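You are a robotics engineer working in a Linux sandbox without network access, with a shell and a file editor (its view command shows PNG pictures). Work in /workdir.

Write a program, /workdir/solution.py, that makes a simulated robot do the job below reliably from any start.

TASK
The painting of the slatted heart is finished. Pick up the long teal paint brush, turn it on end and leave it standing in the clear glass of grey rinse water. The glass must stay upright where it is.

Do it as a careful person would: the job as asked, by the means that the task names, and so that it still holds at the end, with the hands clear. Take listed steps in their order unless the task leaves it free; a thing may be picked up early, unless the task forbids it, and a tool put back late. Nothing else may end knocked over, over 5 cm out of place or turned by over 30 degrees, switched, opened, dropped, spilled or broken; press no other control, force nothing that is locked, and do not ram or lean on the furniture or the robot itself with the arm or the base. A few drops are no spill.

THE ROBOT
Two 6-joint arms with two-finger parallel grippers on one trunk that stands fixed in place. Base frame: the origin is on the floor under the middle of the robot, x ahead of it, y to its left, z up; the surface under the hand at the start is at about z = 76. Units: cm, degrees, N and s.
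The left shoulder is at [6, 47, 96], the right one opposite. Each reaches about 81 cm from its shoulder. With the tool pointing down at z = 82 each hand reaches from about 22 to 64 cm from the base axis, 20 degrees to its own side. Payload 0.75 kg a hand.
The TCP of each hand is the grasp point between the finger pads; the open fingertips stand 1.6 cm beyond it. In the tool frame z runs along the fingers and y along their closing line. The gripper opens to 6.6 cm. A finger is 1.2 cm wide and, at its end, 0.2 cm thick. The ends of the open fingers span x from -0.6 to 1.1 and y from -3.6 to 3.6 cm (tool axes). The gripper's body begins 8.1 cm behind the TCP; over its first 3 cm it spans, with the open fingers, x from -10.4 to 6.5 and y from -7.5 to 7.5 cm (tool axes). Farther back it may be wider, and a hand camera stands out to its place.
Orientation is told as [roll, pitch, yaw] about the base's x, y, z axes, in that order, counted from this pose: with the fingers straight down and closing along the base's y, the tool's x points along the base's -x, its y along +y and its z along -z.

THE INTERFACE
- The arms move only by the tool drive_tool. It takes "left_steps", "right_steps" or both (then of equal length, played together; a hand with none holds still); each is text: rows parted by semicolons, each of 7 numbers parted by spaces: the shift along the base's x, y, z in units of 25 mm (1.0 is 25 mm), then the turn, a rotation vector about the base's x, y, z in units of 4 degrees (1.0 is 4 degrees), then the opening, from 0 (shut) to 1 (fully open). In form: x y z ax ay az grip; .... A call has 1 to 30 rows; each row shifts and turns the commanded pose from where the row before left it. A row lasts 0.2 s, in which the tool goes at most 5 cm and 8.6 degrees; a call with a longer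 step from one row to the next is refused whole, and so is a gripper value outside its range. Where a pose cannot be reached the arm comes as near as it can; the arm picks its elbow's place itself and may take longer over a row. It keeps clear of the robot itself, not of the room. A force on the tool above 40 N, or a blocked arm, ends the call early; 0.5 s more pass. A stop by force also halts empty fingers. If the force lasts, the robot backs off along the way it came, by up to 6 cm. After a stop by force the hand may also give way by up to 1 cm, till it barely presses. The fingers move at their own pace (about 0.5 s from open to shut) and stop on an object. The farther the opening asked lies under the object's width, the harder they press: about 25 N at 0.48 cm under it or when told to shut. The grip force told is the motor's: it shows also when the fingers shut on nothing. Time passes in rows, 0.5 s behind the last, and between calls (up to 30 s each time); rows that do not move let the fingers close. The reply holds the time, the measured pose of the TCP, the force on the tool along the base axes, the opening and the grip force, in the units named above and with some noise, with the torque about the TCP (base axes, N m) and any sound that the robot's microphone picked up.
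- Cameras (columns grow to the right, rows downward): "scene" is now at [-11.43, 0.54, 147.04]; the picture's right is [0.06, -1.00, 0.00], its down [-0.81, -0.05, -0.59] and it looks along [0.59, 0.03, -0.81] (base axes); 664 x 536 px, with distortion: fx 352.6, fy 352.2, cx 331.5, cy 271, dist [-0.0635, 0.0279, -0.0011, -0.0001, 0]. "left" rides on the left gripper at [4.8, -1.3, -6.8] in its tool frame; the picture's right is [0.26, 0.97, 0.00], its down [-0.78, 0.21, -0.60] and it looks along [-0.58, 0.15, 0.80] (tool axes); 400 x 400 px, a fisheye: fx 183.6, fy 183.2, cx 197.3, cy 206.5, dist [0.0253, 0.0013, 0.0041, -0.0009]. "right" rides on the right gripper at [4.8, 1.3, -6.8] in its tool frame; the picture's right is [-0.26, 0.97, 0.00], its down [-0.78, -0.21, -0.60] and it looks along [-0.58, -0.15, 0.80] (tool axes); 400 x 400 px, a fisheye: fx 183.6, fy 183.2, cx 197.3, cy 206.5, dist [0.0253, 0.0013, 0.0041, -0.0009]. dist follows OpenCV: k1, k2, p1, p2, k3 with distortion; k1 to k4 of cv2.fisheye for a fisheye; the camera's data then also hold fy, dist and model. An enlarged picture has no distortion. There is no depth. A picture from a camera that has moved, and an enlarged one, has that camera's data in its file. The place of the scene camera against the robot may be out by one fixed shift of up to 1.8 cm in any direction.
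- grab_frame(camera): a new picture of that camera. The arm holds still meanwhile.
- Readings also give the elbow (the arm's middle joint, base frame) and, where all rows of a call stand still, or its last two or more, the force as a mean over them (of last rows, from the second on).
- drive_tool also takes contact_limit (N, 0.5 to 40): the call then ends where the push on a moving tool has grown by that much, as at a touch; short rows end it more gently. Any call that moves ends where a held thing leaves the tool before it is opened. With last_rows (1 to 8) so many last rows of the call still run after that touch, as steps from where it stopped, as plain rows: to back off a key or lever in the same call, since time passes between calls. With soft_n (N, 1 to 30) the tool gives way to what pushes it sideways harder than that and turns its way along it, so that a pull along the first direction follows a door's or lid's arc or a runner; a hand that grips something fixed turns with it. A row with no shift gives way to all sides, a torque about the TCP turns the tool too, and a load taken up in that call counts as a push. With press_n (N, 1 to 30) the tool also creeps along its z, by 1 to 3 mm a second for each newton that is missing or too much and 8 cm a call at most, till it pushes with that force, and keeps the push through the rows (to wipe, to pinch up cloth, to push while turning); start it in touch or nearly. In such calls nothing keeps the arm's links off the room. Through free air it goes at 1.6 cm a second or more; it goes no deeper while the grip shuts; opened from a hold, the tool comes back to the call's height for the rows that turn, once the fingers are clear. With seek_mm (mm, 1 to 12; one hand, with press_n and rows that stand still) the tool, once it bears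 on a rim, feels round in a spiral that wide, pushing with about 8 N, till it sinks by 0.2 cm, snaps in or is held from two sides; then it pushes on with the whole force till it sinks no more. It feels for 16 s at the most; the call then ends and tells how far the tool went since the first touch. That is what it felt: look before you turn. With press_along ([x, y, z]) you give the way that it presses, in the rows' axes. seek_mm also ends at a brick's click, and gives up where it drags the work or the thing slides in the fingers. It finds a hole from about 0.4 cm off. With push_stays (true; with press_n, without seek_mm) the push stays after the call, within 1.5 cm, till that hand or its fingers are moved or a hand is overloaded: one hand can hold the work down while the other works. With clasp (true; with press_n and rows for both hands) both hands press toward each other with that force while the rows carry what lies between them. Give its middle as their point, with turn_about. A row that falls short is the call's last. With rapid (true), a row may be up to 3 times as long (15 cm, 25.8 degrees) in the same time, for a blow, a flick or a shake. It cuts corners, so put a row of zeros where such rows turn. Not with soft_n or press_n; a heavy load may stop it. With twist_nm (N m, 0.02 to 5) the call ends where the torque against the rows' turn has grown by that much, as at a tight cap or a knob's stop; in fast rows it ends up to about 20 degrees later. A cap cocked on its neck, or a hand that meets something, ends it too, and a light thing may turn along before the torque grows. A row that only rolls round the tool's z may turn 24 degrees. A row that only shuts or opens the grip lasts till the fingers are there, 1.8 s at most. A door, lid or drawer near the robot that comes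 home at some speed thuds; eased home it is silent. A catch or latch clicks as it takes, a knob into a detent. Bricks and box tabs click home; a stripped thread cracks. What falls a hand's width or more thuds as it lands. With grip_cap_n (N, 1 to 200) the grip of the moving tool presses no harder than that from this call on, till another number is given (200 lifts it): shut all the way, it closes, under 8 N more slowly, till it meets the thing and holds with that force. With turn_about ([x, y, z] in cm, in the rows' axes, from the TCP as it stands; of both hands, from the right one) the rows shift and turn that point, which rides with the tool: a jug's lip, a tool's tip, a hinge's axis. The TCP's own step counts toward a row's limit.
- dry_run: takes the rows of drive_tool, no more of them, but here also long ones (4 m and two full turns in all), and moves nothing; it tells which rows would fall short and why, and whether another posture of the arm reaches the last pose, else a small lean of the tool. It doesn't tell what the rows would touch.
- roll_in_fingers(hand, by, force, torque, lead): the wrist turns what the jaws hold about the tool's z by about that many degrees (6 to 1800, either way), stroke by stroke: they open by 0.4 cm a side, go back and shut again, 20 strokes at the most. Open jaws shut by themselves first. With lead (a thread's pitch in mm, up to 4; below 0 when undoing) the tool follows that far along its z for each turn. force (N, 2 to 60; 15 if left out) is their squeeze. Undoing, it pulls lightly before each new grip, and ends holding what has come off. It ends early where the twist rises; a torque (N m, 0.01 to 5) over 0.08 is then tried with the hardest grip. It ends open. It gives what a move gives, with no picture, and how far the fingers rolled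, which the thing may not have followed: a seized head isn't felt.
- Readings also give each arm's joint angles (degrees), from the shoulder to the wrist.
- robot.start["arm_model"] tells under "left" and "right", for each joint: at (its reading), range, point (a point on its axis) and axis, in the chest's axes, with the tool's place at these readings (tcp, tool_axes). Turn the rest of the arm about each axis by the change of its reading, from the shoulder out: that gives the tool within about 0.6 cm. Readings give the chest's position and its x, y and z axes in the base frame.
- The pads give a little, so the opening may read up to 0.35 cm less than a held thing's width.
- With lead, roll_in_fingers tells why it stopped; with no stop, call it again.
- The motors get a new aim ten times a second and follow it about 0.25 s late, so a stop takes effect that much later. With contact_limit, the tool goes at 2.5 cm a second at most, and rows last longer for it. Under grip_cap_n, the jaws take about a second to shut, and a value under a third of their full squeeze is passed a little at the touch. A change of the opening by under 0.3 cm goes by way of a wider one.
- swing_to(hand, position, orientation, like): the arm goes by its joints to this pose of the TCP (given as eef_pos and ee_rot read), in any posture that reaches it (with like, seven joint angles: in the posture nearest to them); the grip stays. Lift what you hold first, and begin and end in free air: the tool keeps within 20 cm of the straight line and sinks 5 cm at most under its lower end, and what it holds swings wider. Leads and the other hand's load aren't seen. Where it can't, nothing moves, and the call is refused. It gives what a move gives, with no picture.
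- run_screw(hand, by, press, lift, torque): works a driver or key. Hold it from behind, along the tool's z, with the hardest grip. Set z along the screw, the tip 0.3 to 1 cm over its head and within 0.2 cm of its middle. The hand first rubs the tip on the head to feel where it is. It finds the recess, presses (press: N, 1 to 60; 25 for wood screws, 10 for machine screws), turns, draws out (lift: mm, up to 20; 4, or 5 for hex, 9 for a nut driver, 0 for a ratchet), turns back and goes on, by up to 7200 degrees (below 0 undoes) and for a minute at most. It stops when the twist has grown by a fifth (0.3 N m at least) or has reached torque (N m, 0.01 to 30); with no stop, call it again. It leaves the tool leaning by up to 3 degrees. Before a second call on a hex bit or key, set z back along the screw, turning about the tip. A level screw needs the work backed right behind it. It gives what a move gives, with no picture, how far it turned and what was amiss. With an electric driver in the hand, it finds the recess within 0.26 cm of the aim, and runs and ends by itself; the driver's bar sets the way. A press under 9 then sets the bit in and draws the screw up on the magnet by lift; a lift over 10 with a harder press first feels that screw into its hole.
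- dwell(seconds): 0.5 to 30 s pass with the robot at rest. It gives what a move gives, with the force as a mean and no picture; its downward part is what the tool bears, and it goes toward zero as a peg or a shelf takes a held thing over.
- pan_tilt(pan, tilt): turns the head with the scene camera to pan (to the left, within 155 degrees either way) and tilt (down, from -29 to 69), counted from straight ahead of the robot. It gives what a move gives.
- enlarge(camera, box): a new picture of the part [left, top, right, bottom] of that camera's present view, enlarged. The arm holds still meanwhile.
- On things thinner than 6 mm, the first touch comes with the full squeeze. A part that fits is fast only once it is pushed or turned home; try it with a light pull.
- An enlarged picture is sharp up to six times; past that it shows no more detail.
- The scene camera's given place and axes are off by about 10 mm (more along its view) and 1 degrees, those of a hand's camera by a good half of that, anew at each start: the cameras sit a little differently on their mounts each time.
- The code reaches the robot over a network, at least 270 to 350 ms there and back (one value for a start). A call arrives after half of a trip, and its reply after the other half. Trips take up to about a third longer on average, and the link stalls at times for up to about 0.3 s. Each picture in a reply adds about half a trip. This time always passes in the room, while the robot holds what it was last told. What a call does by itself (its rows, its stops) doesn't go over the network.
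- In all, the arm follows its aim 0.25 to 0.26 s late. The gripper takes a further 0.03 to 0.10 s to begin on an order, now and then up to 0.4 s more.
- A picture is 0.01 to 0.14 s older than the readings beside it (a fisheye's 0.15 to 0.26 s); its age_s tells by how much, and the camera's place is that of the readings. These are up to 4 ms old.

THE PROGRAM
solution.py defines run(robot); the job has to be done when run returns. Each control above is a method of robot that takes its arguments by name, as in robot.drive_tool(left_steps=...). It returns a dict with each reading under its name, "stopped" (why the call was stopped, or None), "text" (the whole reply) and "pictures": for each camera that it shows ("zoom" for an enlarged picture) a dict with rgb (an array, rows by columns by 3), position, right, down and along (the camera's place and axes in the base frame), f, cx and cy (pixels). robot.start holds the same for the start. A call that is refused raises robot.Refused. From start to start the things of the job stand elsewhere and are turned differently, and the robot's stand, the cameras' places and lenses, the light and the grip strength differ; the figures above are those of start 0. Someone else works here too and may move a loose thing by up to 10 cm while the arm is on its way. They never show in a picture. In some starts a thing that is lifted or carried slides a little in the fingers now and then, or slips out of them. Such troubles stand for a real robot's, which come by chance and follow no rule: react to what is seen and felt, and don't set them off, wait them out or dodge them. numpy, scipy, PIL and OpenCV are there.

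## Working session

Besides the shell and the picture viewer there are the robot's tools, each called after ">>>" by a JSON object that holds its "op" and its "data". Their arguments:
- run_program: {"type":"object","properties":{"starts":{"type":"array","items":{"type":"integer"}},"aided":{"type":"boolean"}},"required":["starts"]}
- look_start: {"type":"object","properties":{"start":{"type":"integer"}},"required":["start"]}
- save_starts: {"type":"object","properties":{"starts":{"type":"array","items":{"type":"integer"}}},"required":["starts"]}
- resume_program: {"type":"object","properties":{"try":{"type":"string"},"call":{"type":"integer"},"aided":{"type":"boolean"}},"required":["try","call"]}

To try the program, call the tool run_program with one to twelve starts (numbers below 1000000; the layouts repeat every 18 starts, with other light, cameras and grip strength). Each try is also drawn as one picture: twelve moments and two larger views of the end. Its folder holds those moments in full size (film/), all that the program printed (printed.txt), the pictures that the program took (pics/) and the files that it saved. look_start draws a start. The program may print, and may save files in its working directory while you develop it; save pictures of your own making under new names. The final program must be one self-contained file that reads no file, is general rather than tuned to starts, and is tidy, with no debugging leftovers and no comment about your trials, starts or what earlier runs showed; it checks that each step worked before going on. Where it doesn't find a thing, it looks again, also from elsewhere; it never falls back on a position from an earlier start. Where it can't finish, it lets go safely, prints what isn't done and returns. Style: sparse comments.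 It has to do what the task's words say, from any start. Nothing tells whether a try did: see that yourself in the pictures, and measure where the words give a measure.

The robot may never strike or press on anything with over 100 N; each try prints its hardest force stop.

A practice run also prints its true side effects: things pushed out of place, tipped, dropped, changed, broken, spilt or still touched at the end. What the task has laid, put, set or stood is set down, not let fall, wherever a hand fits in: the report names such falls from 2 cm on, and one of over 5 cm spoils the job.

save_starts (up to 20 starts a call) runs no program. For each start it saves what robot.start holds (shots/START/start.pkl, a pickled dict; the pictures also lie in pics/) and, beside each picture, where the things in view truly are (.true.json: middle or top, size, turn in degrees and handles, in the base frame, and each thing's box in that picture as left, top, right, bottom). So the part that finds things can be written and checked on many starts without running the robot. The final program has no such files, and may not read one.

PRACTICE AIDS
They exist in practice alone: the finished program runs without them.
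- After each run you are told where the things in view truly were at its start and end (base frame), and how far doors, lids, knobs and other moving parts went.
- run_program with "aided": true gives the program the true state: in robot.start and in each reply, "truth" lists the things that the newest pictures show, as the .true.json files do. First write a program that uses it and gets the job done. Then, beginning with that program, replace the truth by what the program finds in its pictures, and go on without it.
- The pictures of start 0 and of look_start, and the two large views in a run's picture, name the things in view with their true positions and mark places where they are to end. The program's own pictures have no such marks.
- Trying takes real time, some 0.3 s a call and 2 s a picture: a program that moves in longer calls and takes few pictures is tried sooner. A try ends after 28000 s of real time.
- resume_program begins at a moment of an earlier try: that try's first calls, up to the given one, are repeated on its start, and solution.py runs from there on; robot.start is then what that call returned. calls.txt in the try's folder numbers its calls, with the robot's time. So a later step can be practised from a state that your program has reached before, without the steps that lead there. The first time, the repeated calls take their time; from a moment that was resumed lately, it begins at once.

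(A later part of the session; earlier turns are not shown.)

View /tmp/m0.png

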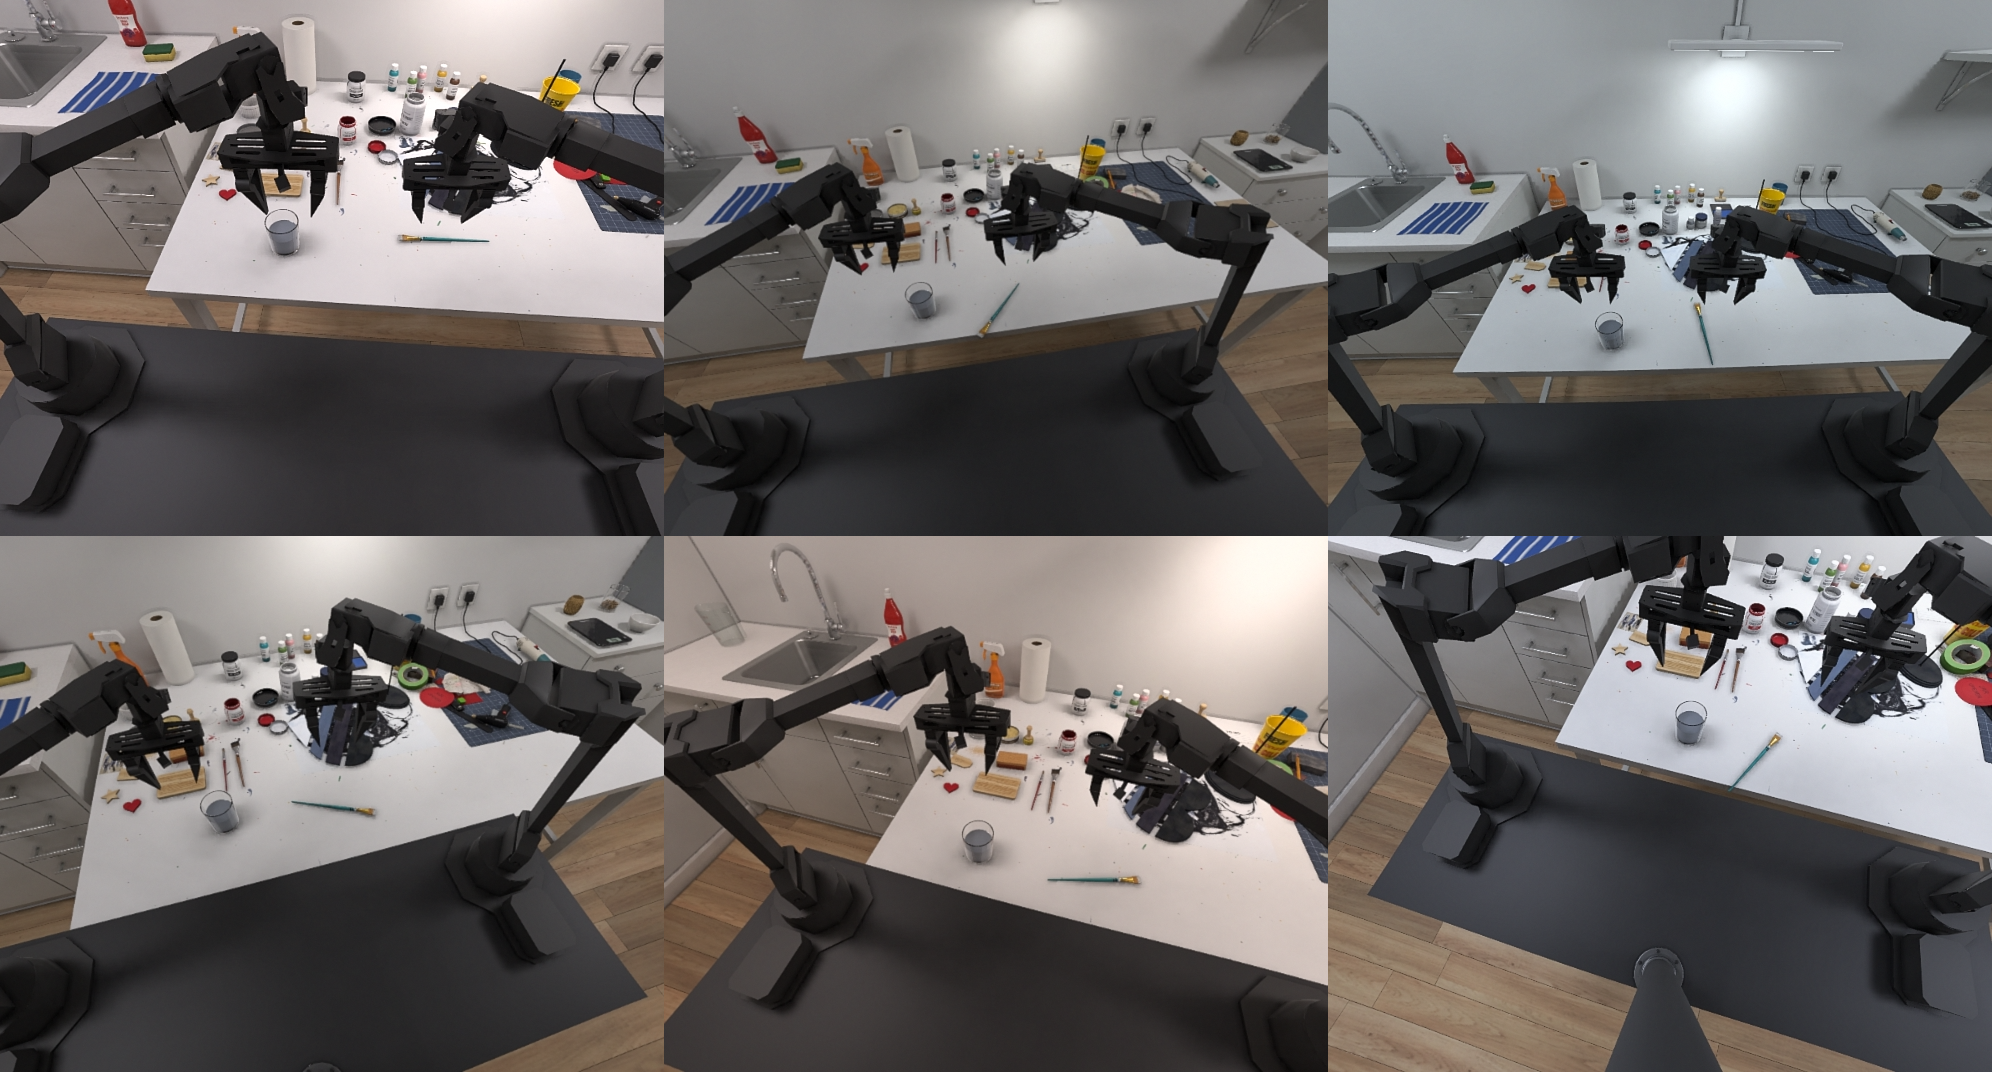

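View /tmp/m1.png

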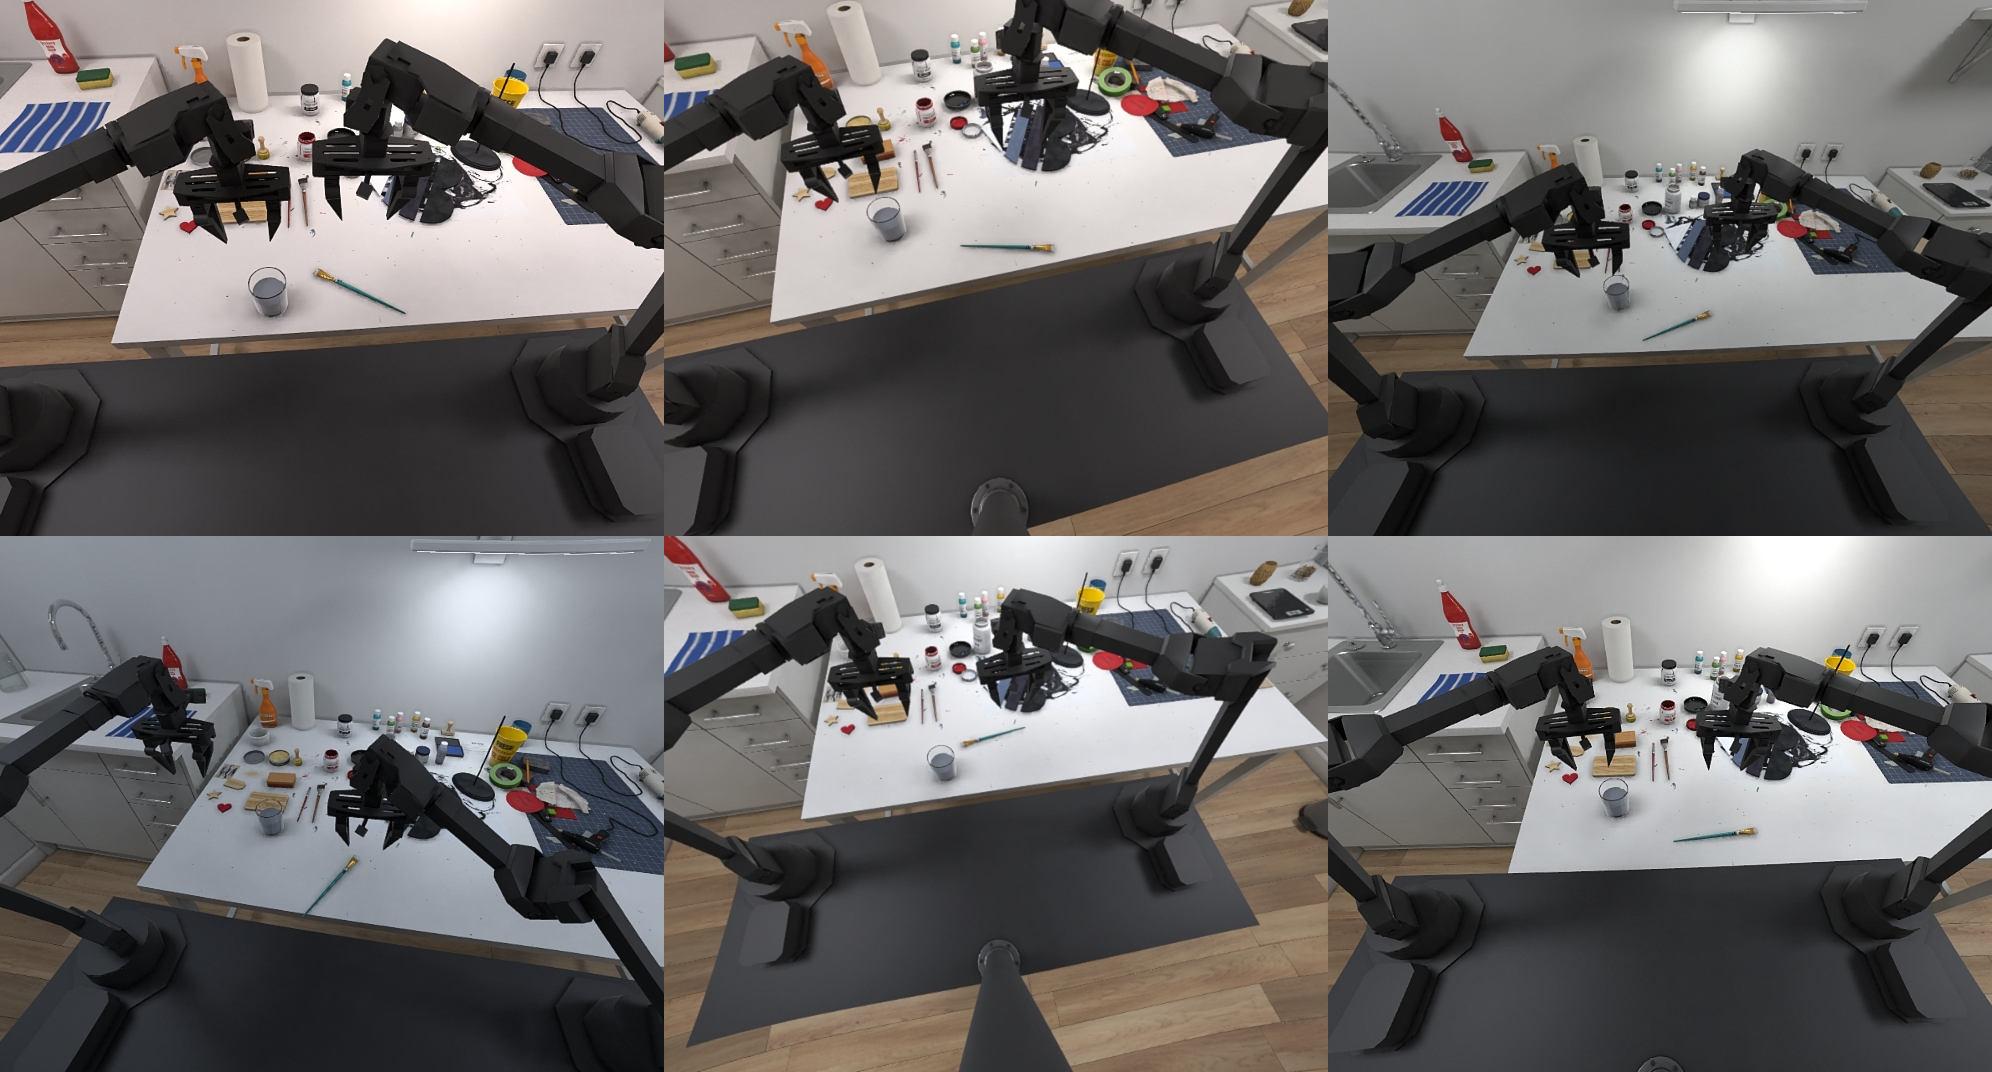

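View /tmp/m2.png

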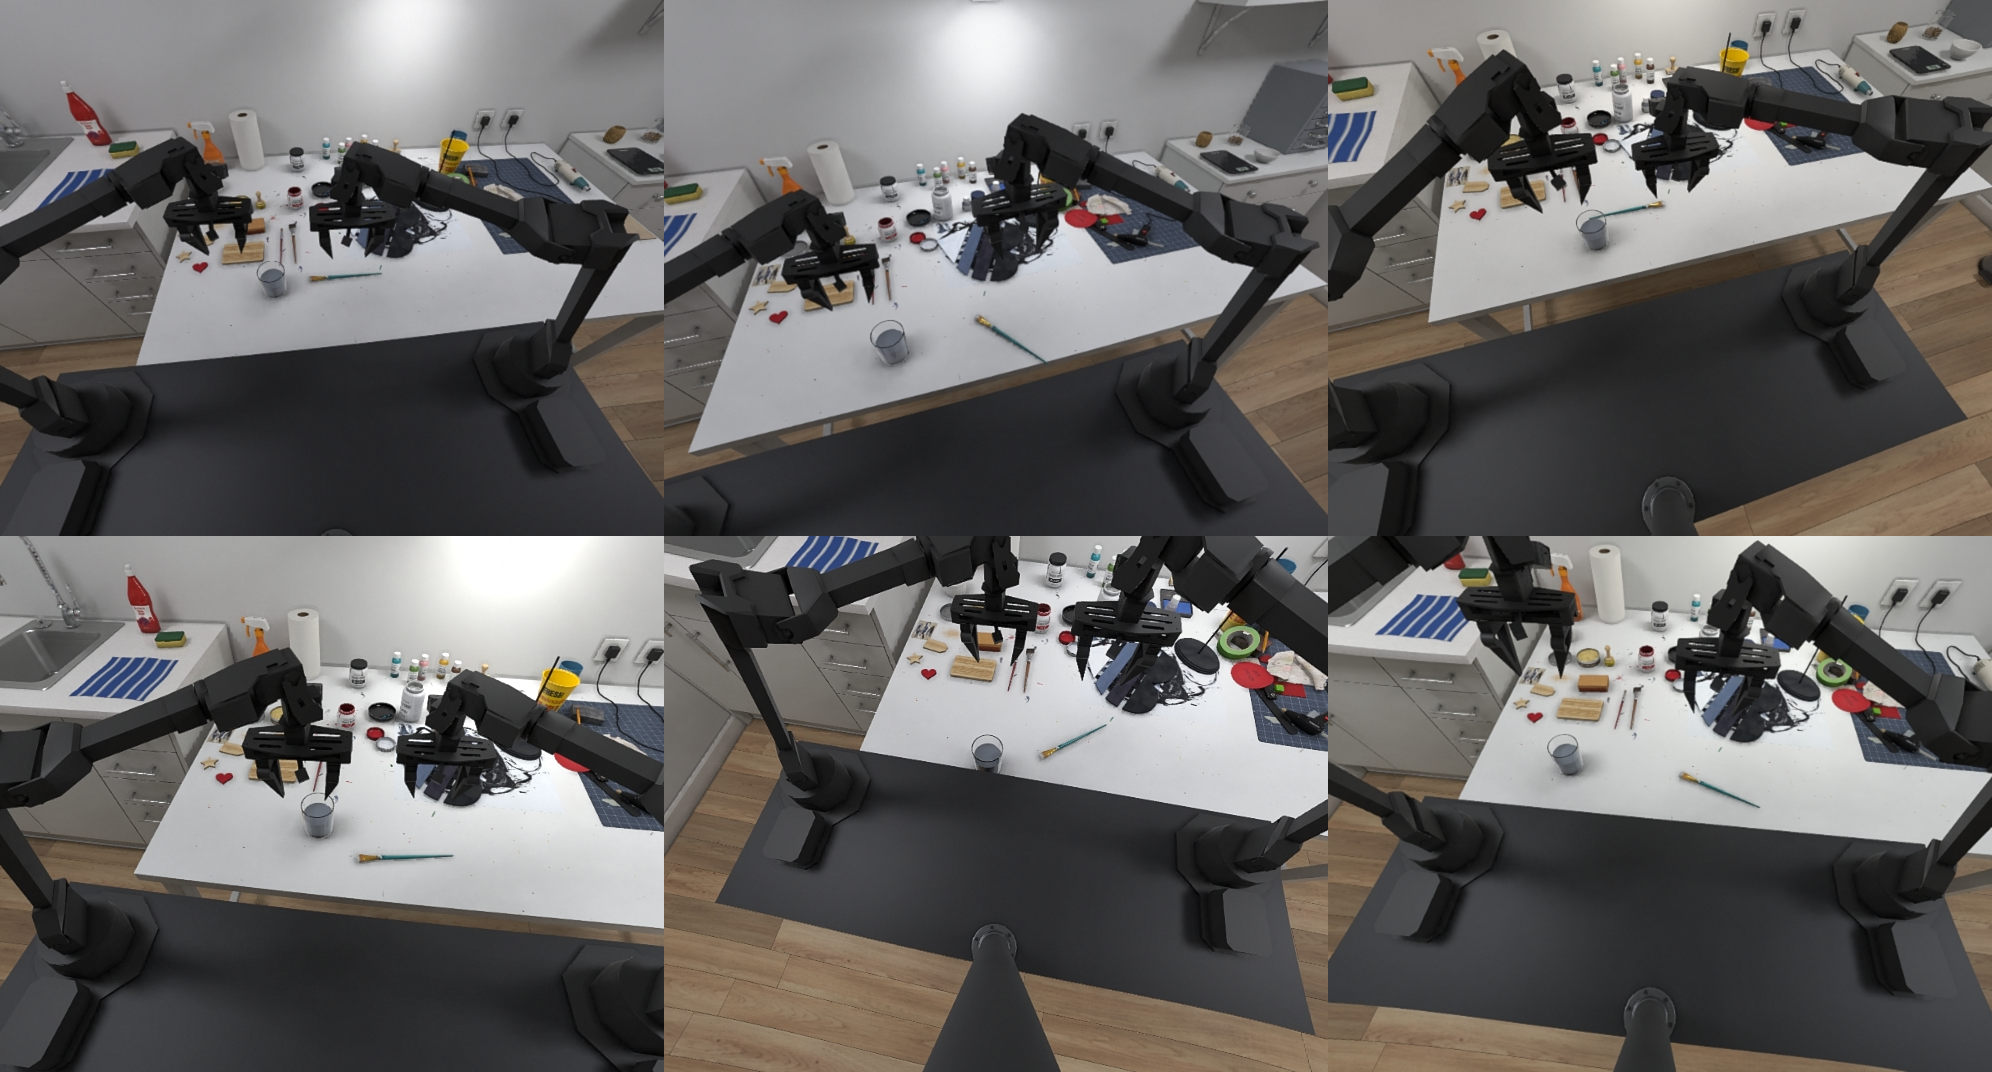

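```bash
mkdir -p /workdir/dev; cd /workdir; cat > solution.py <<'EOF'
import numpy as np, pickle, os, time
def run(robot):
    print(os.getcwd(), [a for a in dir(robot) if not a.startswith('_')])
    s=robot.start
    print(s.get('truth'))
    out={}
    def show(n,r):
        out[n]=r
        print('---',n); print(r['text']); print([k for k in r if k not in('text',)])
        for c,p in r.get('pictures',{}).items():
            print(c,{a:(b if a!='rgb' else b.shape) for a,b in p.items()})
    show('z1',robot.enlarge(camera='scene',box=[390,185,500,295]))
    show('z2',robot.enlarge(camera='scene',box=[240,190,330,280]))
    show('z3',robot.enlarge(camera='left',box=[170,170,250,250]))
    show('z4',robot.enlarge(camera='right',box=[140,130,250,240]))
    show('m1',robot.drive_tool(right_steps='1 0 -1 0 0 0 1;1 0 -1 0 0 0 1'))
    show('m2',robot.drive_tool(right_steps='0 0 0 0 0 0 0;0 0 0 0 0 0 0;0 0 0 0 0 0 0'))
    show('g',robot.grab_frame(camera='right'))
    show('d',robot.dry_run(right_steps='10 10 0 0 0 0 1;10 10 0 0 0 0 1'))
    show('s',robot.swing_to(hand='right',position=[40,-10,92],orientation=[0,-90,50]))
    show('g2',robot.grab_frame(camera='scene'))
    show('g3',robot.grab_frame(camera='right'))
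    show('w',robot.dwell(seconds=0.5))
    show('p',robot.pan_tilt(pan=0,tilt=55))
    pickle.dump(out,open('probe.pkl','wb'))
EOF
```

```text
(no output)
```

>>> {"op": "run_program", "data": {"starts": [0], "aided": true}}

```text
start 0: the program ran to its end; ended at 13 s after 13 calls; force stops 0; side effects: none; picture: runs/002_start0/film.png
truly, at the start (base frame, cm): teal flat brush middle [50.6, -24.2, 76.4], turned 92.0 degrees; rinse glass middle [45.7, 16.6, 80.6], turned -152.0 degrees
truly, at the end (base frame, cm): teal flat brush middle [50.6, -24.2, 76.4], turned 92.0 degrees; rinse glass middle [45.7, 16.6, 80.6], turned -152.0 degrees; fine brush middle [69.9, 9.1, 76.4], turned -2.0 degrees; wide brush middle [71.0, 4.6, 76.5], turned 2.0 degrees
n': array([-0.2184, -0.5821,  0.7832]), 'along': array([0.6386, 0.5217, 0.5658]), 'f': 183.6, 'cx': 197.3, 'cy': 206.5, 'fy': 183.2, 'dist': array([ 0.0253,  0.0013,  0.0041, -0.0009]), 'model': 'fisheye', 'age_s': 0.163, 'rgb': (400, 400, 3)}
--- w
time: 11.8
left_eef_pos: [27.13, 10.5, 109.33]
left_ee_rot: [0.6, 0.2, -0.1]
left_ft_force: [-0.2, 0.6, -1.3]
left_mean force: [-1.01, 1.48, -1.09]
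left_torque: [-0.08, 0.0, 0.0]
left_grip_width: 6.59
left_grip_force: 0.0
left_joint angles: [60.0, 13.8, 0.0, 65.5, 0.0, 101.3, 59.9]
left_elbow: [12.55, 35.96, 123.86]
right_eef_pos: [40.0, -10.03, 91.65]
right_ee_rot: [11.3, -89.2, 38.7]
right_ft_force: [1.9, 1.3, 7.5]
right_mean force: [2.47, 2.32, 5.48]
right_torque: [-0.23, 0.29, -0.07]
right_grip_width: 0.01
right_grip_force: 19.7
right_joint angles: [45.6, 27.7, 0.0, 130.7, -4.8, -67.6, 1.9]
right_elbow: [19.48, -33.42, 120.16]
chest position: [-0.0, -0.01, 95.99]
chest axes: [[1.0, 0.0, 0.0], [0.0, 1.0, 0.0], [0.0, 0.0, 1.0]]
head pan, tilt: [3.4, 53.8]
['stopped', 'time', 'left_eef_pos', 'left_ee_rot', 'left_ft_force', 'left_mean force', 'left_torque', 'left_grip_width', 'left_grip_force', 'left_joint angles', 'left_elbow', 'right_eef_pos', 'right_ee_rot', 'right_ft_force', 'right_mean force', 'right_torque', 'right_grip_width', 'right_grip_force', 'right_joint angles', 'right_elbow', 'chest position', 'chest axes', 'head pan, tilt', 'truth', 'pictures']
--- p
time: 13.2
left_eef_pos: [27.13, 10.5, 109.33]
left_ee_rot: [0.6, 0.2, -0.1]
left_ft_force: [-1.2, 1.3, 0.0]
left_torque: [-0.08, -0.02, 0.0]
left_grip_width: 6.59
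left_grip_force: 0.1
left_joint angles: [60.0, 13.8, 0.0, 65.5, 0.0, 101.4, 59.9]
left_elbow: [12.55, 35.96, 123.86]
right_eef_pos: [40.0, -10.06, 91.63]
right_ee_rot: [10.9, -89.2, 39.2]
right_ft_force: [2.4, 2.3, 5.1]
right_torque: [-0.24, 0.26, -0.08]
right_grip_width: 0.01
right_grip_force: 19.9
right_joint angles: [45.6, 27.7, 0.0, 130.7, -4.8, -67.6, 1.9]
right_elbow: [19.48, -33.42, 120.16]
chest position: [-0.0, -0.01, 95.99]
chest axes: [[1.0, 0.0, 0.0], [0.0, 1.0, 0.0], [0.0, 0.0, 1.0]]
head pan, tilt: [-0.1, 55.1]
['stopped', 'time', 'left_eef_pos', 'left_ee_rot', 'left_ft_force', 'left_torque', 'left_grip_width', 'left_grip_force', 'left_joint angles', 'left_elbow', 'right_eef_pos', 'right_ee_rot', 'right_ft_force', 'right_torque', 'right_grip_width', 'right_grip_force', 'right_joint angles', 'right_elbow', 'chest position', 'chest axes', 'head pan, tilt', 'truth', 'pictures']
```

```bash
cd /workdir; ls -R runs | head -80; cat runs/002_start0/calls.txt; grep -v -E "^(left_|chest|head|\['stopped)" runs/002_start0/printed.txt | cut -c1-700
```

```text
runs:
002_start0

runs/002_start0:
calls.txt
film
film.png
pics
printed.txt
probe.pkl
solution.py

runs/002_start0/film:
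00_0s.png
01_0s.png
02_5s.png
03_5s.png
04_5s.png
05_5s.png
06_10s.png
07_10s.png
08_10s.png
09_10s.png
10_13s.png
11_13s.png

runs/002_start0/pics:
000_left.json
000_left.png
000_right.json
000_right.png
000_scene.json
000_scene.png
001_zoom.json
001_zoom.png
002_zoom.json
002_zoom.png
003_zoom.json
003_zoom.png
004_zoom.json
004_zoom.png
007_right.json
007_right.png
011_scene.json
011_scene.png
012_right.json
012_right.png
1 0.2 s enlarge
2 0.7 s enlarge
3 1.1 s enlarge
4 1.6 s enlarge
5 3.0 s drive_tool
6 4.8 s drive_tool
7 5.2 s grab_frame
8 5.6 s dry_run
9 9.6 s swing_to
10 9.9 s grab_frame
11 10.4 s grab_frame
12 11.8 s dwell
13 13.2 s pan_tilt
/workdir/runs/002_start0 ['Refused', 'start']
[{'name': 'teal flat brush', 'centre': [50.6, -24.2, 76.4], 'size': [23.9, 1.9, 1.0], 'yaw': 92.0, 'tilt': 1, 'foot_top_z': [75.7, 77.2]}, {'name': 'rinse glass', 'centre': [45.7, 16.6, 80.6], 'size': [8.0, 7.8, 9.2], 'yaw': -152.0, 'tilt': 0, 'foot_top_z': [76.0, 85.2]}]
--- z1
4.80 times; it has an f, cx and cy of its own
zoom {'position': array([-11.43,   0.54, 147.04]), 'right': array([ 0.0586, -0.9983,  0.    ]), 'down': array([-0.8054, -0.0473, -0.5909]), 'along': array([ 0.5898,  0.0346, -0.8068]), 'f': 1691.0, 'cx': -219.3, 'cy': 419.0, 'age_s': 0.048, 'rgb': (536, 664, 3)}
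--- z2
5.92 times; it has an f, cx and cy of its own
zoom {'position': array([-11.43,   0.54, 147.04]), 'right': array([ 0.0587, -0.9983,  0.    ]), 'down': array([-0.8054, -0.0473, -0.5909]), 'along': array([ 0.5898,  0.0347, -0.8068]), 'f': 2085.9, 'cx': 608.8, 'cy': 482.5, 'age_s': 0.041, 'rgb': (536, 664, 3)}
--- z3
4.79 times; it has an f, cx and cy of its own
zoom {'position': array([ 22.45,   9.25, 116.1 ]), 'right': array([-0.2531,  0.9674,  0.0098]), 'down': array([0.7788, 0.1977, 0.5953]), 'along': array([ 0.5739,  0.1582, -0.8035]), 'f': 879.1, 'cx': 134.7, 'cy': 181.9, 'age_s': 0.194, 'rgb': (400, 400, 3)}
--- z4
3.34 times; it has an f, cx and cy of its own
zoom {'position': array([ 27.2 , -13.94, 110.66]), 'right': array([ 0.2553,  0.9668, -0.0091]), 'down': array([ 0.7815, -0.2008,  0.5909]), 'along': array([ 0.5694, -0.158 , -0.8067]), 'f': 612.8, 'cx': 208.9, 'cy': 281.3, 'age_s': 0.156, 'rgb': (400, 400, 3)}
--- m1
time: 3.0
right_eef_pos: [36.66, -15.44, 99.13]
right_ee_rot: [0.0, 0.2, 0.1]
right_ft_force: [-5.9, -4.7, 1.0]
right_torque: [-0.34, 0.25, -0.04]
right_grip_width: 6.6
right_grip_force: 0.0
right_joint angles: [45.7, 16.7, 0.0, 80.9, 0.2, 82.6, 45.6]
right_elbow: [15.84, -36.9, 123.24]
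right joints allow a turn about the tool's z of: [130.0, -220.0]
--- m2
time: 4.8
right_eef_pos: [36.74, -15.41, 98.94]
right_ee_rot: [-0.1, 0.4, 0.1]
right_ft_force: [-11.3, -11.1, -5.0]
right_mean force: [-10.99, -10.15, -4.17]
right_torque: [0.22, -0.3, 0.0]
right_grip_width: 0.01
right_grip_force: 19.6
right_joint angles: [45.7, 17.0, 0.0, 80.7, 0.2, 82.7, 45.5]
right_elbow: [16.13, -36.54, 122.93]
right joints allow a turn about the tool's z of: [130.0, -220.0]
--- g
taken
right {'position': array([ 32.02, -14.15, 105.8 ]), 'right': array([ 0.2561,  0.9666, -0.0043]), 'down': array([ 0.7795, -0.2039,  0.5922]), 'along': array([ 0.5715, -0.155 , -0.8058]), 'f': 183.6, 'cx': 197.3, 'cy': 206.5, 'fy': 183.2, 'dist': array([ 0.0253,  0.0013,  0.0041, -0.0009]), 'model': 'fisheye', 'age_s': 0.166, 'rgb': (400, 400, 3)}
--- d
right hand would fall short: row 1, 2 (row 1: the arm is stretched; short by 23.6 cm and 0.0 degrees; no clear posture reaches the last pose from here)
--- s
time: 9.6
right_eef_pos: [40.04, -10.01, 91.7]
right_ee_rot: [12.1, -89.3, 37.9]
right_ft_force: [3.0, 3.0, 6.2]
right_torque: [-0.25, 0.3, -0.11]
right_grip_width: 0.01
right_grip_force: 19.8
right_joint angles: [45.6, 27.6, 0.0, 130.6, -4.8, -67.5, 1.9]
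right_elbow: [19.48, -33.42, 120.16]
--- g2
taken
scene {'position': array([-11.43,   0.54, 147.04]), 'right': array([ 0.0586, -0.9983,  0.    ]), 'down': array([-0.8054, -0.0473, -0.5909]), 'along': array([ 0.5898,  0.0347, -0.8068]), 'f': 352.6, 'cx': 331.5, 'cy': 271.0, 'fy': 352.2, 'dist': array([-0.0635,  0.0279, -0.0011, -0.0001,  0.    ]), 'model': 'radial', 'age_s': 0.035, 'rgb': (536, 664, 3)}
--- g3
taken
right {'position': array([ 34.65, -14.44,  87.06]), 'right': array([-0.7379,  0.6238,  0.2577]), 'down': array([-0.2184, -0.5821,  0.7832]), 'along': array([0.6386, 0.5217, 0.5658]), 'f': 183.6, 'cx': 197.3, 'cy': 206.5, 'fy': 183.2, 'dist': array([ 0.0253,  0.0013,  0.0041, -0.0009]), 'model': 'fisheye', 'age_s': 0.163, 'rgb': (400, 400, 3)}
--- w
time: 11.8
right_eef_pos: [40.0, -10.03, 91.65]
right_ee_rot: [11.3, -89.2, 38.7]
right_ft_force: [1.9, 1.3, 7.5]
right_mean force: [2.47, 2.32, 5.48]
right_torque: [-0.23, 0.29, -0.07]
right_grip_width: 0.01
right_grip_force: 19.7
right_joint angles: [45.6, 27.7, 0.0, 130.7, -4.8, -67.6, 1.9]
right_elbow: [19.48, -33.42, 120.16]
--- p
time: 13.2
right_eef_pos: [40.0, -10.06, 91.63]
right_ee_rot: [10.9, -89.2, 39.2]
right_ft_force: [2.4, 2.3, 5.1]
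right_torque: [-0.24, 0.26, -0.08]
right_grip_width: 0.01
right_grip_force: 19.9
right_joint angles: [45.6, 27.7, 0.0, 130.7, -4.8, -67.6, 1.9]
right_elbow: [19.48, -33.42, 120.16]
```

View /workdir/runs/002_start0/film.png

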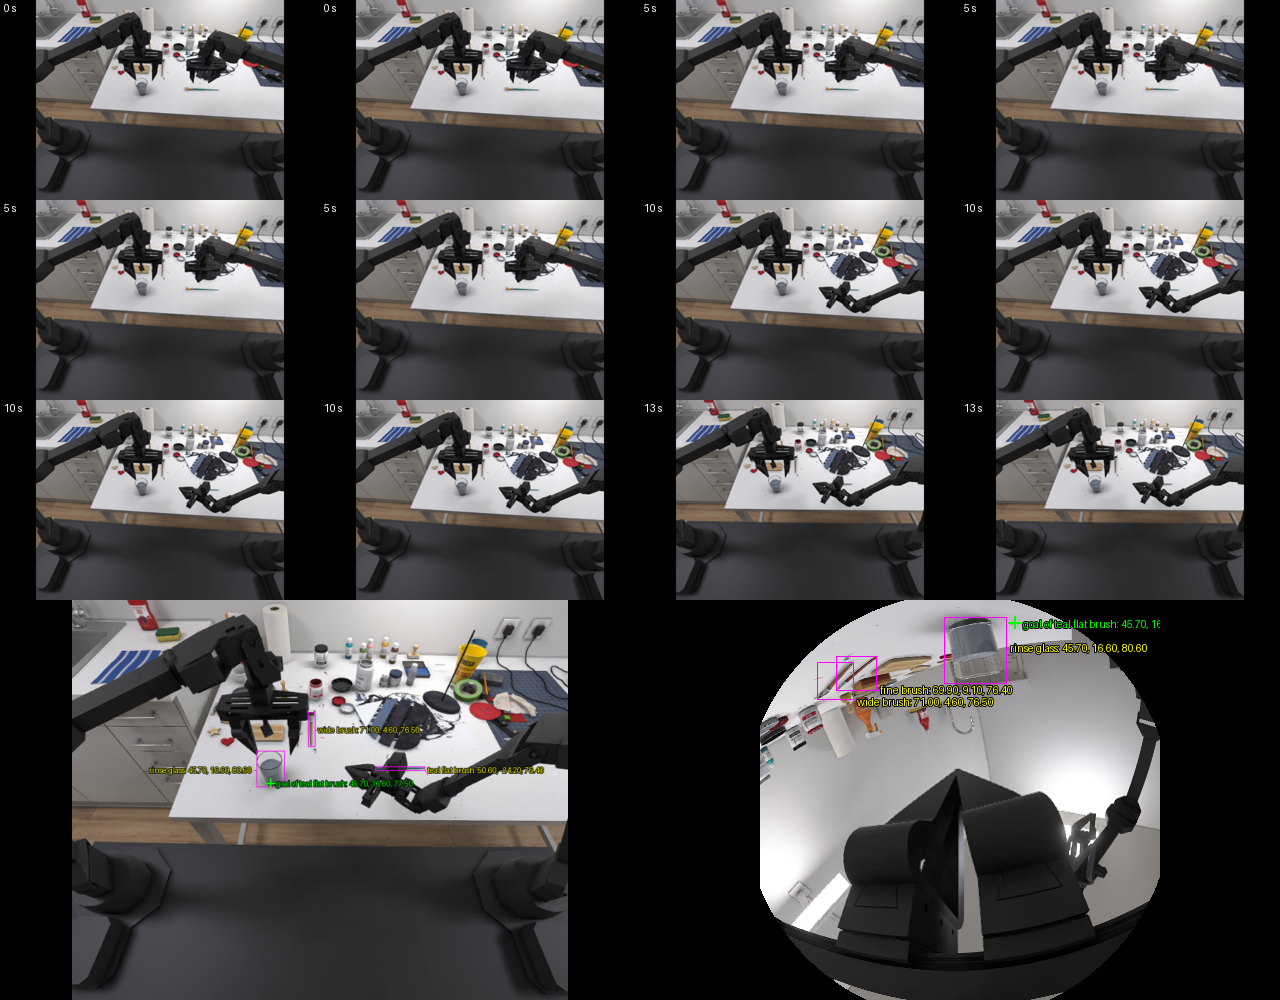

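```bash
cd /workdir; cat > dev/mont.py <<'EOF'
import sys
from PIL import Image, ImageDraw
def mont(files,out,cols=3,size=None,label=True):
    ims=[Image.open(f).convert('RGB') if isinstance(f,str) else Image.fromarray(f) for f in files]
    if size: ims=[i.resize((size,int(i.height*size/i.width)),Image.LANCZOS) for i in ims]
    w=max(i.width for i in ims);h=max(i.height for i in ims)
    rows=(len(ims)+cols-1)//cols
    W=Image.new('RGB',(w*cols,h*rows))
    for k,i in enumerate(ims):
        W.paste(i,((k%cols)*w,(k//cols)*h))
        if label and isinstance(files[k],str): ImageDraw.Draw(W).text(((k%cols)*w+3,(k//cols)*h+3),'/'.join(files[k].split('/')[-3::2]),fill=(255,0,0))
    W.save(out)
if __name__=='__main__':
    mont(sys.argv[4:],sys.argv[1],int(sys.argv[2]),int(sys.argv[3]) or None)
EOF
P=runs/002_start0/pics; python3 dev/mont.py /tmp/a.png 3 0 $P/00[1-4]_zoom.png $P/007_right.png $P/011_scene.png
```

```text
(no output)
```

View /tmp/a.png

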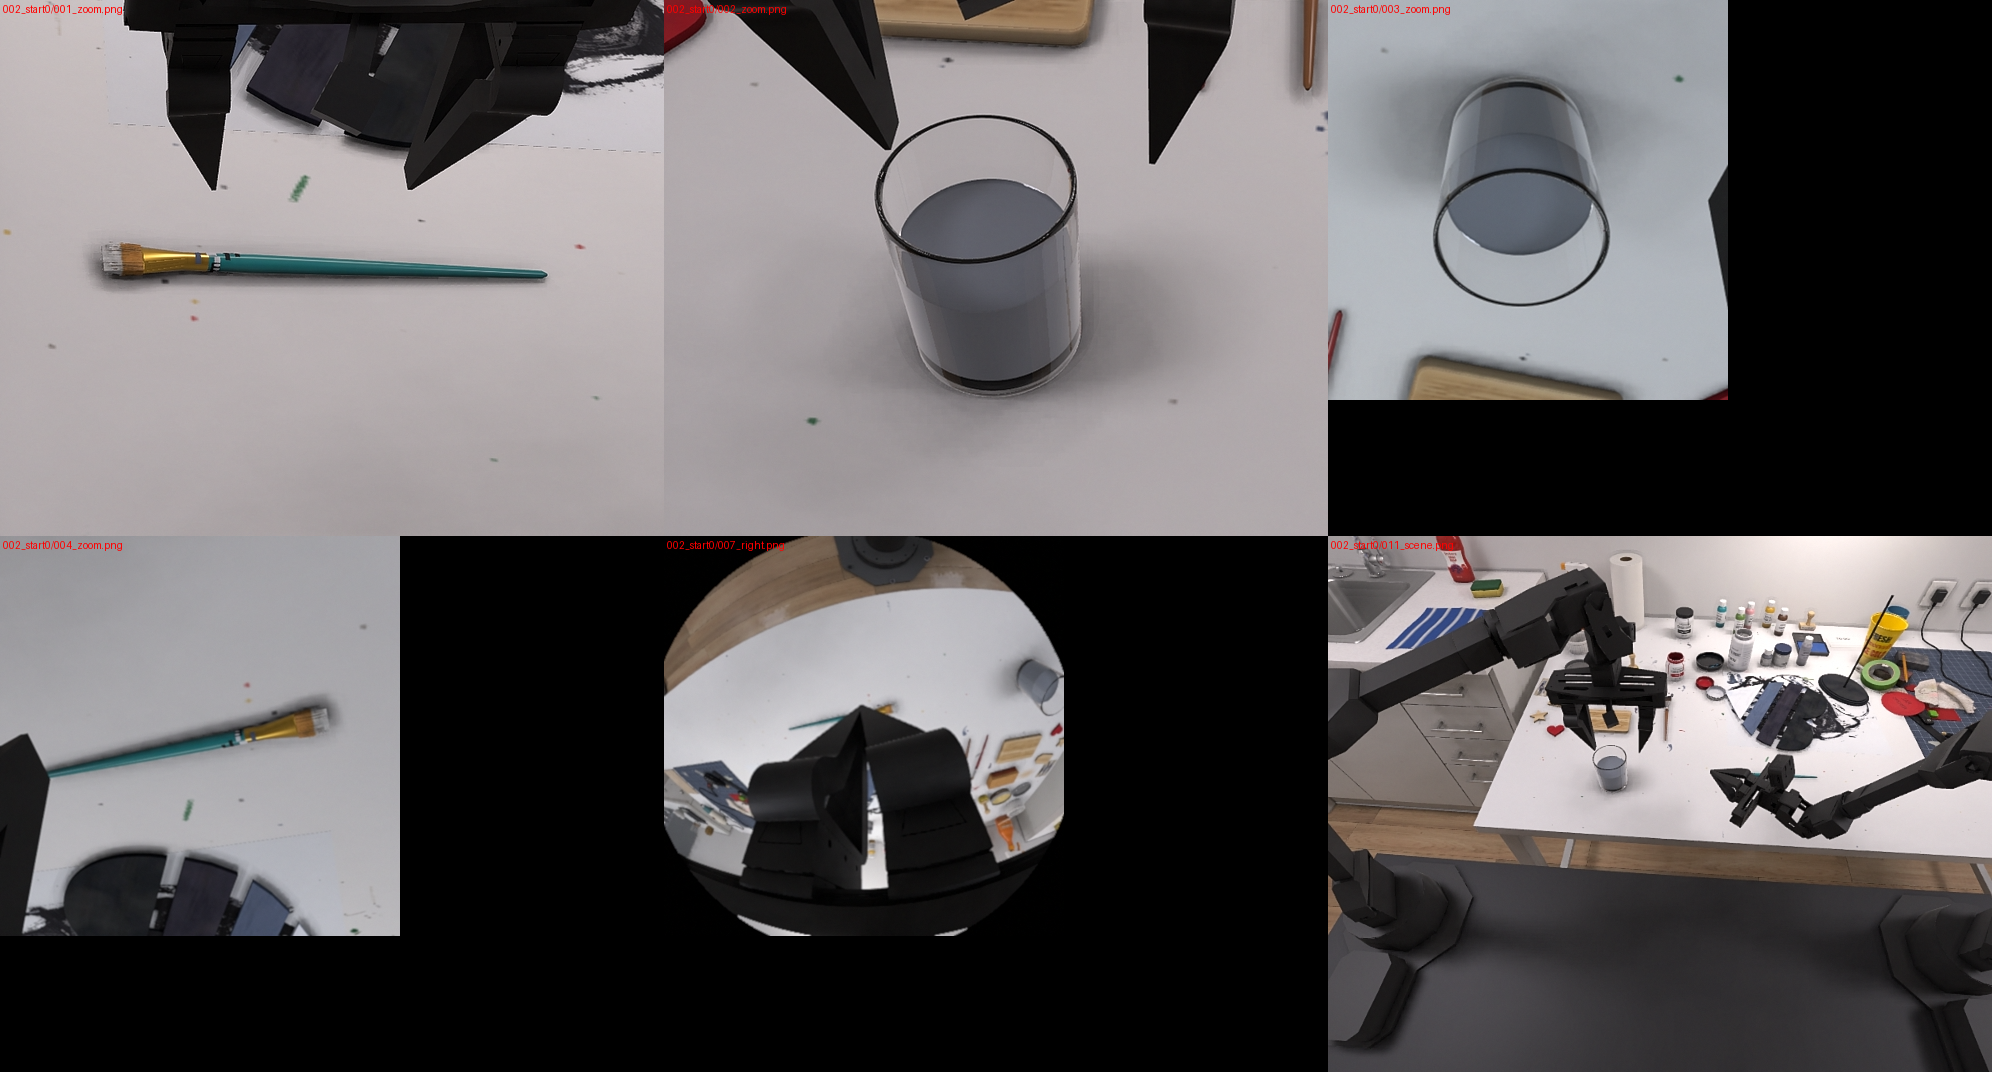

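```bash
cd /workdir; cat > dev/kin.py <<'EOF'
import cv2
import numpy as np
from scipy.optimize import least_squares
from scipy.spatial.transform import Rotation

UP = np.array([0.0, 0.0, 1.0])
TOOL_DOWN = np.diag([-1.0, 1.0, -1.0])


def unit(v):
    v = np.asarray(v, float)
    return v / np.maximum(np.linalg.norm(v, axis=-1, keepdims=True), 1e-9)


def turn(axis, degrees):
    return cv2.Rodrigues(unit(axis) * np.radians(degrees))[0]


def rotvec(R):
    return Rotation.from_matrix(R).as_rotvec(degrees=True)


def angle_about(axis, a, b):
    a, b = a - axis * (a @ axis), b - axis * (b @ axis)
    return np.degrees(np.arctan2(np.cross(a, b) @ axis, a @ b))


def heading(degrees):
    return np.array([np.cos(np.radians(degrees)), np.sin(np.radians(degrees)), 0.0])


def wrap(degrees):
    return (degrees + 180.0) % 360.0 - 180.0


class Chain:
    """Kinematics of one arm: waist, shoulder, elbow and a spherical wrist."""

    MOVING = [0, 1, 3, 4, 5, 6]

    def __init__(self, model, chest_at, chest_axes):
        C = np.array(chest_axes, float).T
        self.zero = np.array(model["at"], float)[self.MOVING]
        self.limits = np.array(model["range"], float)[self.MOVING]
        self.points = np.array(model["point"], float)[self.MOVING] @ C.T + chest_at
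        self.axes = unit(np.array(model["axis"], float)[self.MOVING] @ C.T)
        self.tcp = C @ np.array(model["tcp"], float) + chest_at
        self.R = Rotation.from_matrix(C @ np.array(model["tool_axes"], float).T).as_matrix()
        # Restate the model with a straight wrist, where the wrist angles are Euler angles.
        q = self.zero * [1, 1, 1, 0, 0, 0]
        self.tcp, self.R, self.points, self.axes = self.forward(q)
        self.zero = q
        self.shoulder = self.points[1]
        self.wrist_in_tool = self.R.T @ (self.points[4] - self.tcp)

    def forward(self, q):
        R, t = np.eye(3), np.zeros(3)
        points, axes = [], []
        for point, axis, change in zip(self.points, self.axes, q - self.zero):
            points.append(R @ point + t)
            axes.append(R @ axis)
            step = turn(axis, change)
            R, t = R @ step, t + R @ (point - step @ point)
        return R @ self.tcp + t, R @ self.R, np.array(points), np.array(axes)

    def solve(self, p, R):
        """All elbow-up joint sets within the limits that put the tool at (p, R)."""
        S, E, W = self.points[[1, 2, 4]]
        a = self.axes
        goal = p + R @ self.wrist_in_tool - S
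        upper, fore, span = np.linalg.norm(E - S), np.linalg.norm(W - E), np.linalg.norm(goal)
        cosine = (upper ** 2 + fore ** 2 - span ** 2) / (2 * upper * fore)
        if abs(cosine) >= 1:
            return []
        bend = angle_about(a[2], S - E, W - E)
        d1 = angle_about(a[0], W - S, goal)
        d3 = np.sign(bend) * np.degrees(np.arccos(cosine)) - bend
        R1, R3 = turn(a[0], d1), turn(a[2], d3)
        d2 = angle_about(a[1], E - S + R3 @ (W - E), R1.T @ goal)
        rest = (R1 @ turn(a[1], d2) @ R3).T @ R @ self.R.T
        aim = rest @ a[5]
        found = []
        for sign in (1, -1):
            q5 = sign * np.degrees(np.arccos(np.clip(aim @ a[5], -1, 1)))
            R5 = turn(a[4], q5)
            q4 = angle_about(a[3], R5 @ a[5], aim)
            q6 = angle_about(a[5], a[4], (turn(a[3], q4) @ R5).T @ rest @ a[4])
            q = self.zero + [d1, d2, d3, q4, q5, q6]
            if self.margin(q) > 0:
                found.append(q)
        return found

    def margin(self, q):
        return min((q - self.limits[:, 0]).min(), (self.limits[:, 1] - q).min())

    def nearest(self, p, R, like):
        return min(self.solve(p, R), key=lambda q: np.abs(q - like).sum(), default=None)
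EOF
cat > /tmp/t.py <<'EOF'
import sys; sys.path.insert(0,'/workdir/dev')
from kin import *
import pickle,time
s=pickle.load(open('/workdir/shots/0/start.pkl','rb'))
o=pickle.load(open('/workdir/runs/002_start0/probe.pkl','rb'))
for h in ('left','right'):
    c=Chain(s['arm_model'][h],np.array(s['chest position']),s['chest axes'])
    print(c.wrist_in_tool, c.axes.round(3))
    for k in ('m1','s','w'):
        r=o[k]; q=np.array(r[h+'_joint angles'])[c.MOVING]
        p,R,pts,_=c.forward(q)
        Rr=Rotation.from_euler('xyz',r[h+'_ee_rot'],degrees=True).as_matrix()@TOOL_DOWN
        print(h,p.round(2),r[h+'_eef_pos'],rotvec(R@Rr.T).round(2),pts[2].round(1),r[h+'_elbow'])
        t=time.time();print([x.round(1) for x in c.solve(np.array(r[h+'_eef_pos']),Rr)],q,time.time()-t)
print(o['d'])
EOF
python3 /tmp/t.py
```

```text
[-1.52402164e-02 -1.17313939e-02 -1.99713455e+01] [[ 0.     0.    -1.   ]
 [ 0.866  0.5    0.   ]
 [ 0.866  0.5    0.   ]
 [-0.491  0.851 -0.185]
 [ 0.866  0.5    0.   ]
 [-0.491  0.851 -0.185]]
left [ 27.1   10.46 109.25] [27.11, 10.49, 109.32] [0.   0.   0.05] [ 12.5  35.8 123.7] [12.55, 35.96, 123.86]
[array([ 60. ,  13.8,  65.5,   0. , 101.4,  59.8])] [ 60.   13.8  65.6   0.  101.3  59.9] 0.0014882087707519531
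left [ 27.11  10.44 109.3 ] [27.13, 10.49, 109.33] [-0.08  0.05  0.05] [ 12.5  35.8 123.7] [12.55, 35.96, 123.86]
[array([ 6.000e+01,  1.380e+01,  6.550e+01, -1.000e-01,  1.014e+02,
        5.980e+01])] [ 60.   13.8  65.5   0.  101.3  59.9] 0.0013842582702636719
left [ 27.11  10.44 109.3 ] [27.13, 10.5, 109.33] [-0.08  0.05  0.05] [ 12.5  35.8 123.7] [12.55, 35.96, 123.86]
[array([ 6.000e+01,  1.380e+01,  6.550e+01, -1.000e-01,  1.014e+02,
        5.980e+01])] [ 60.   13.8  65.5   0.  101.3  59.9] 0.0012769699096679688
[-1.14281440e-02 -6.12036984e-04 -1.99715234e+01] [[ 0.     0.     1.   ]
 [-0.774  0.633  0.   ]
 [-0.774  0.633  0.   ]
 [ 0.633  0.774 -0.022]
 [-0.774  0.633 -0.   ]
 [ 0.633  0.774 -0.022]]
right [ 36.68 -15.47  99.08] [36.66, -15.44, 99.13] [-0.    0.03 -0.07] [ 16.  -36.8 123. ] [15.84, -36.9, 123.24]
[array([45.8, 16.7, 80.8,  0.2, 82.7, 45.6])] [45.7 16.7 80.9  0.2 82.6 45.6] 0.0014147758483886719
right [ 40.04 -10.04  91.7 ] [40.04, -10.01, 91.7] [-0.02  0.03  0.05] [ 19.4 -33.3 119.8] [19.48, -33.42, 120.16]
[array([ 45.7,  27.6, 130.5,  -4.7, -67.5,   1.8])] [ 45.6  27.6 130.6  -4.8 -67.5   1.9] 0.0013811588287353516
right [ 39.99 -10.08  91.59] [40.0, -10.03, 91.65] [-0.02  0.04  0.05] [ 19.4 -33.3 119.8] [19.48, -33.42, 120.16]
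[array([ 45.7,  27.6, 130.6,  -4.7, -67.5,   1.8])] [ 45.6  27.7 130.7  -4.8 -67.6   1.9] 0.001397848129272461
{'stopped': None, 'text': 'right hand would fall short: row 1, 2 (row 1: the arm is stretched; short by 23.6 cm and 0.0 degrees; no clear posture reaches the last pose from here)', 'right hand would fall short': 'row 1, 2 (row 1: the arm is stretched; short by 23.6 cm and 0.0 degrees; no clear posture reaches the last pose from here)', 'truth': [{'name': 'teal flat brush', 'centre': [50.6, -24.2, 76.4], 'size': [23.9, 1.9, 1.0], 'yaw': 92.0, 'tilt': 1, 'foot_top_z': [75.7, 77.2]}, {'name': 'rinse glass', 'centre': [45.7, 16.6, 80.6], 'size': [8.0, 7.8, 9.2], 'yaw': -152.0, 'tilt': 0, 'foot_top_z': [76.0, 85.2]}], 'pictures': {}}
```

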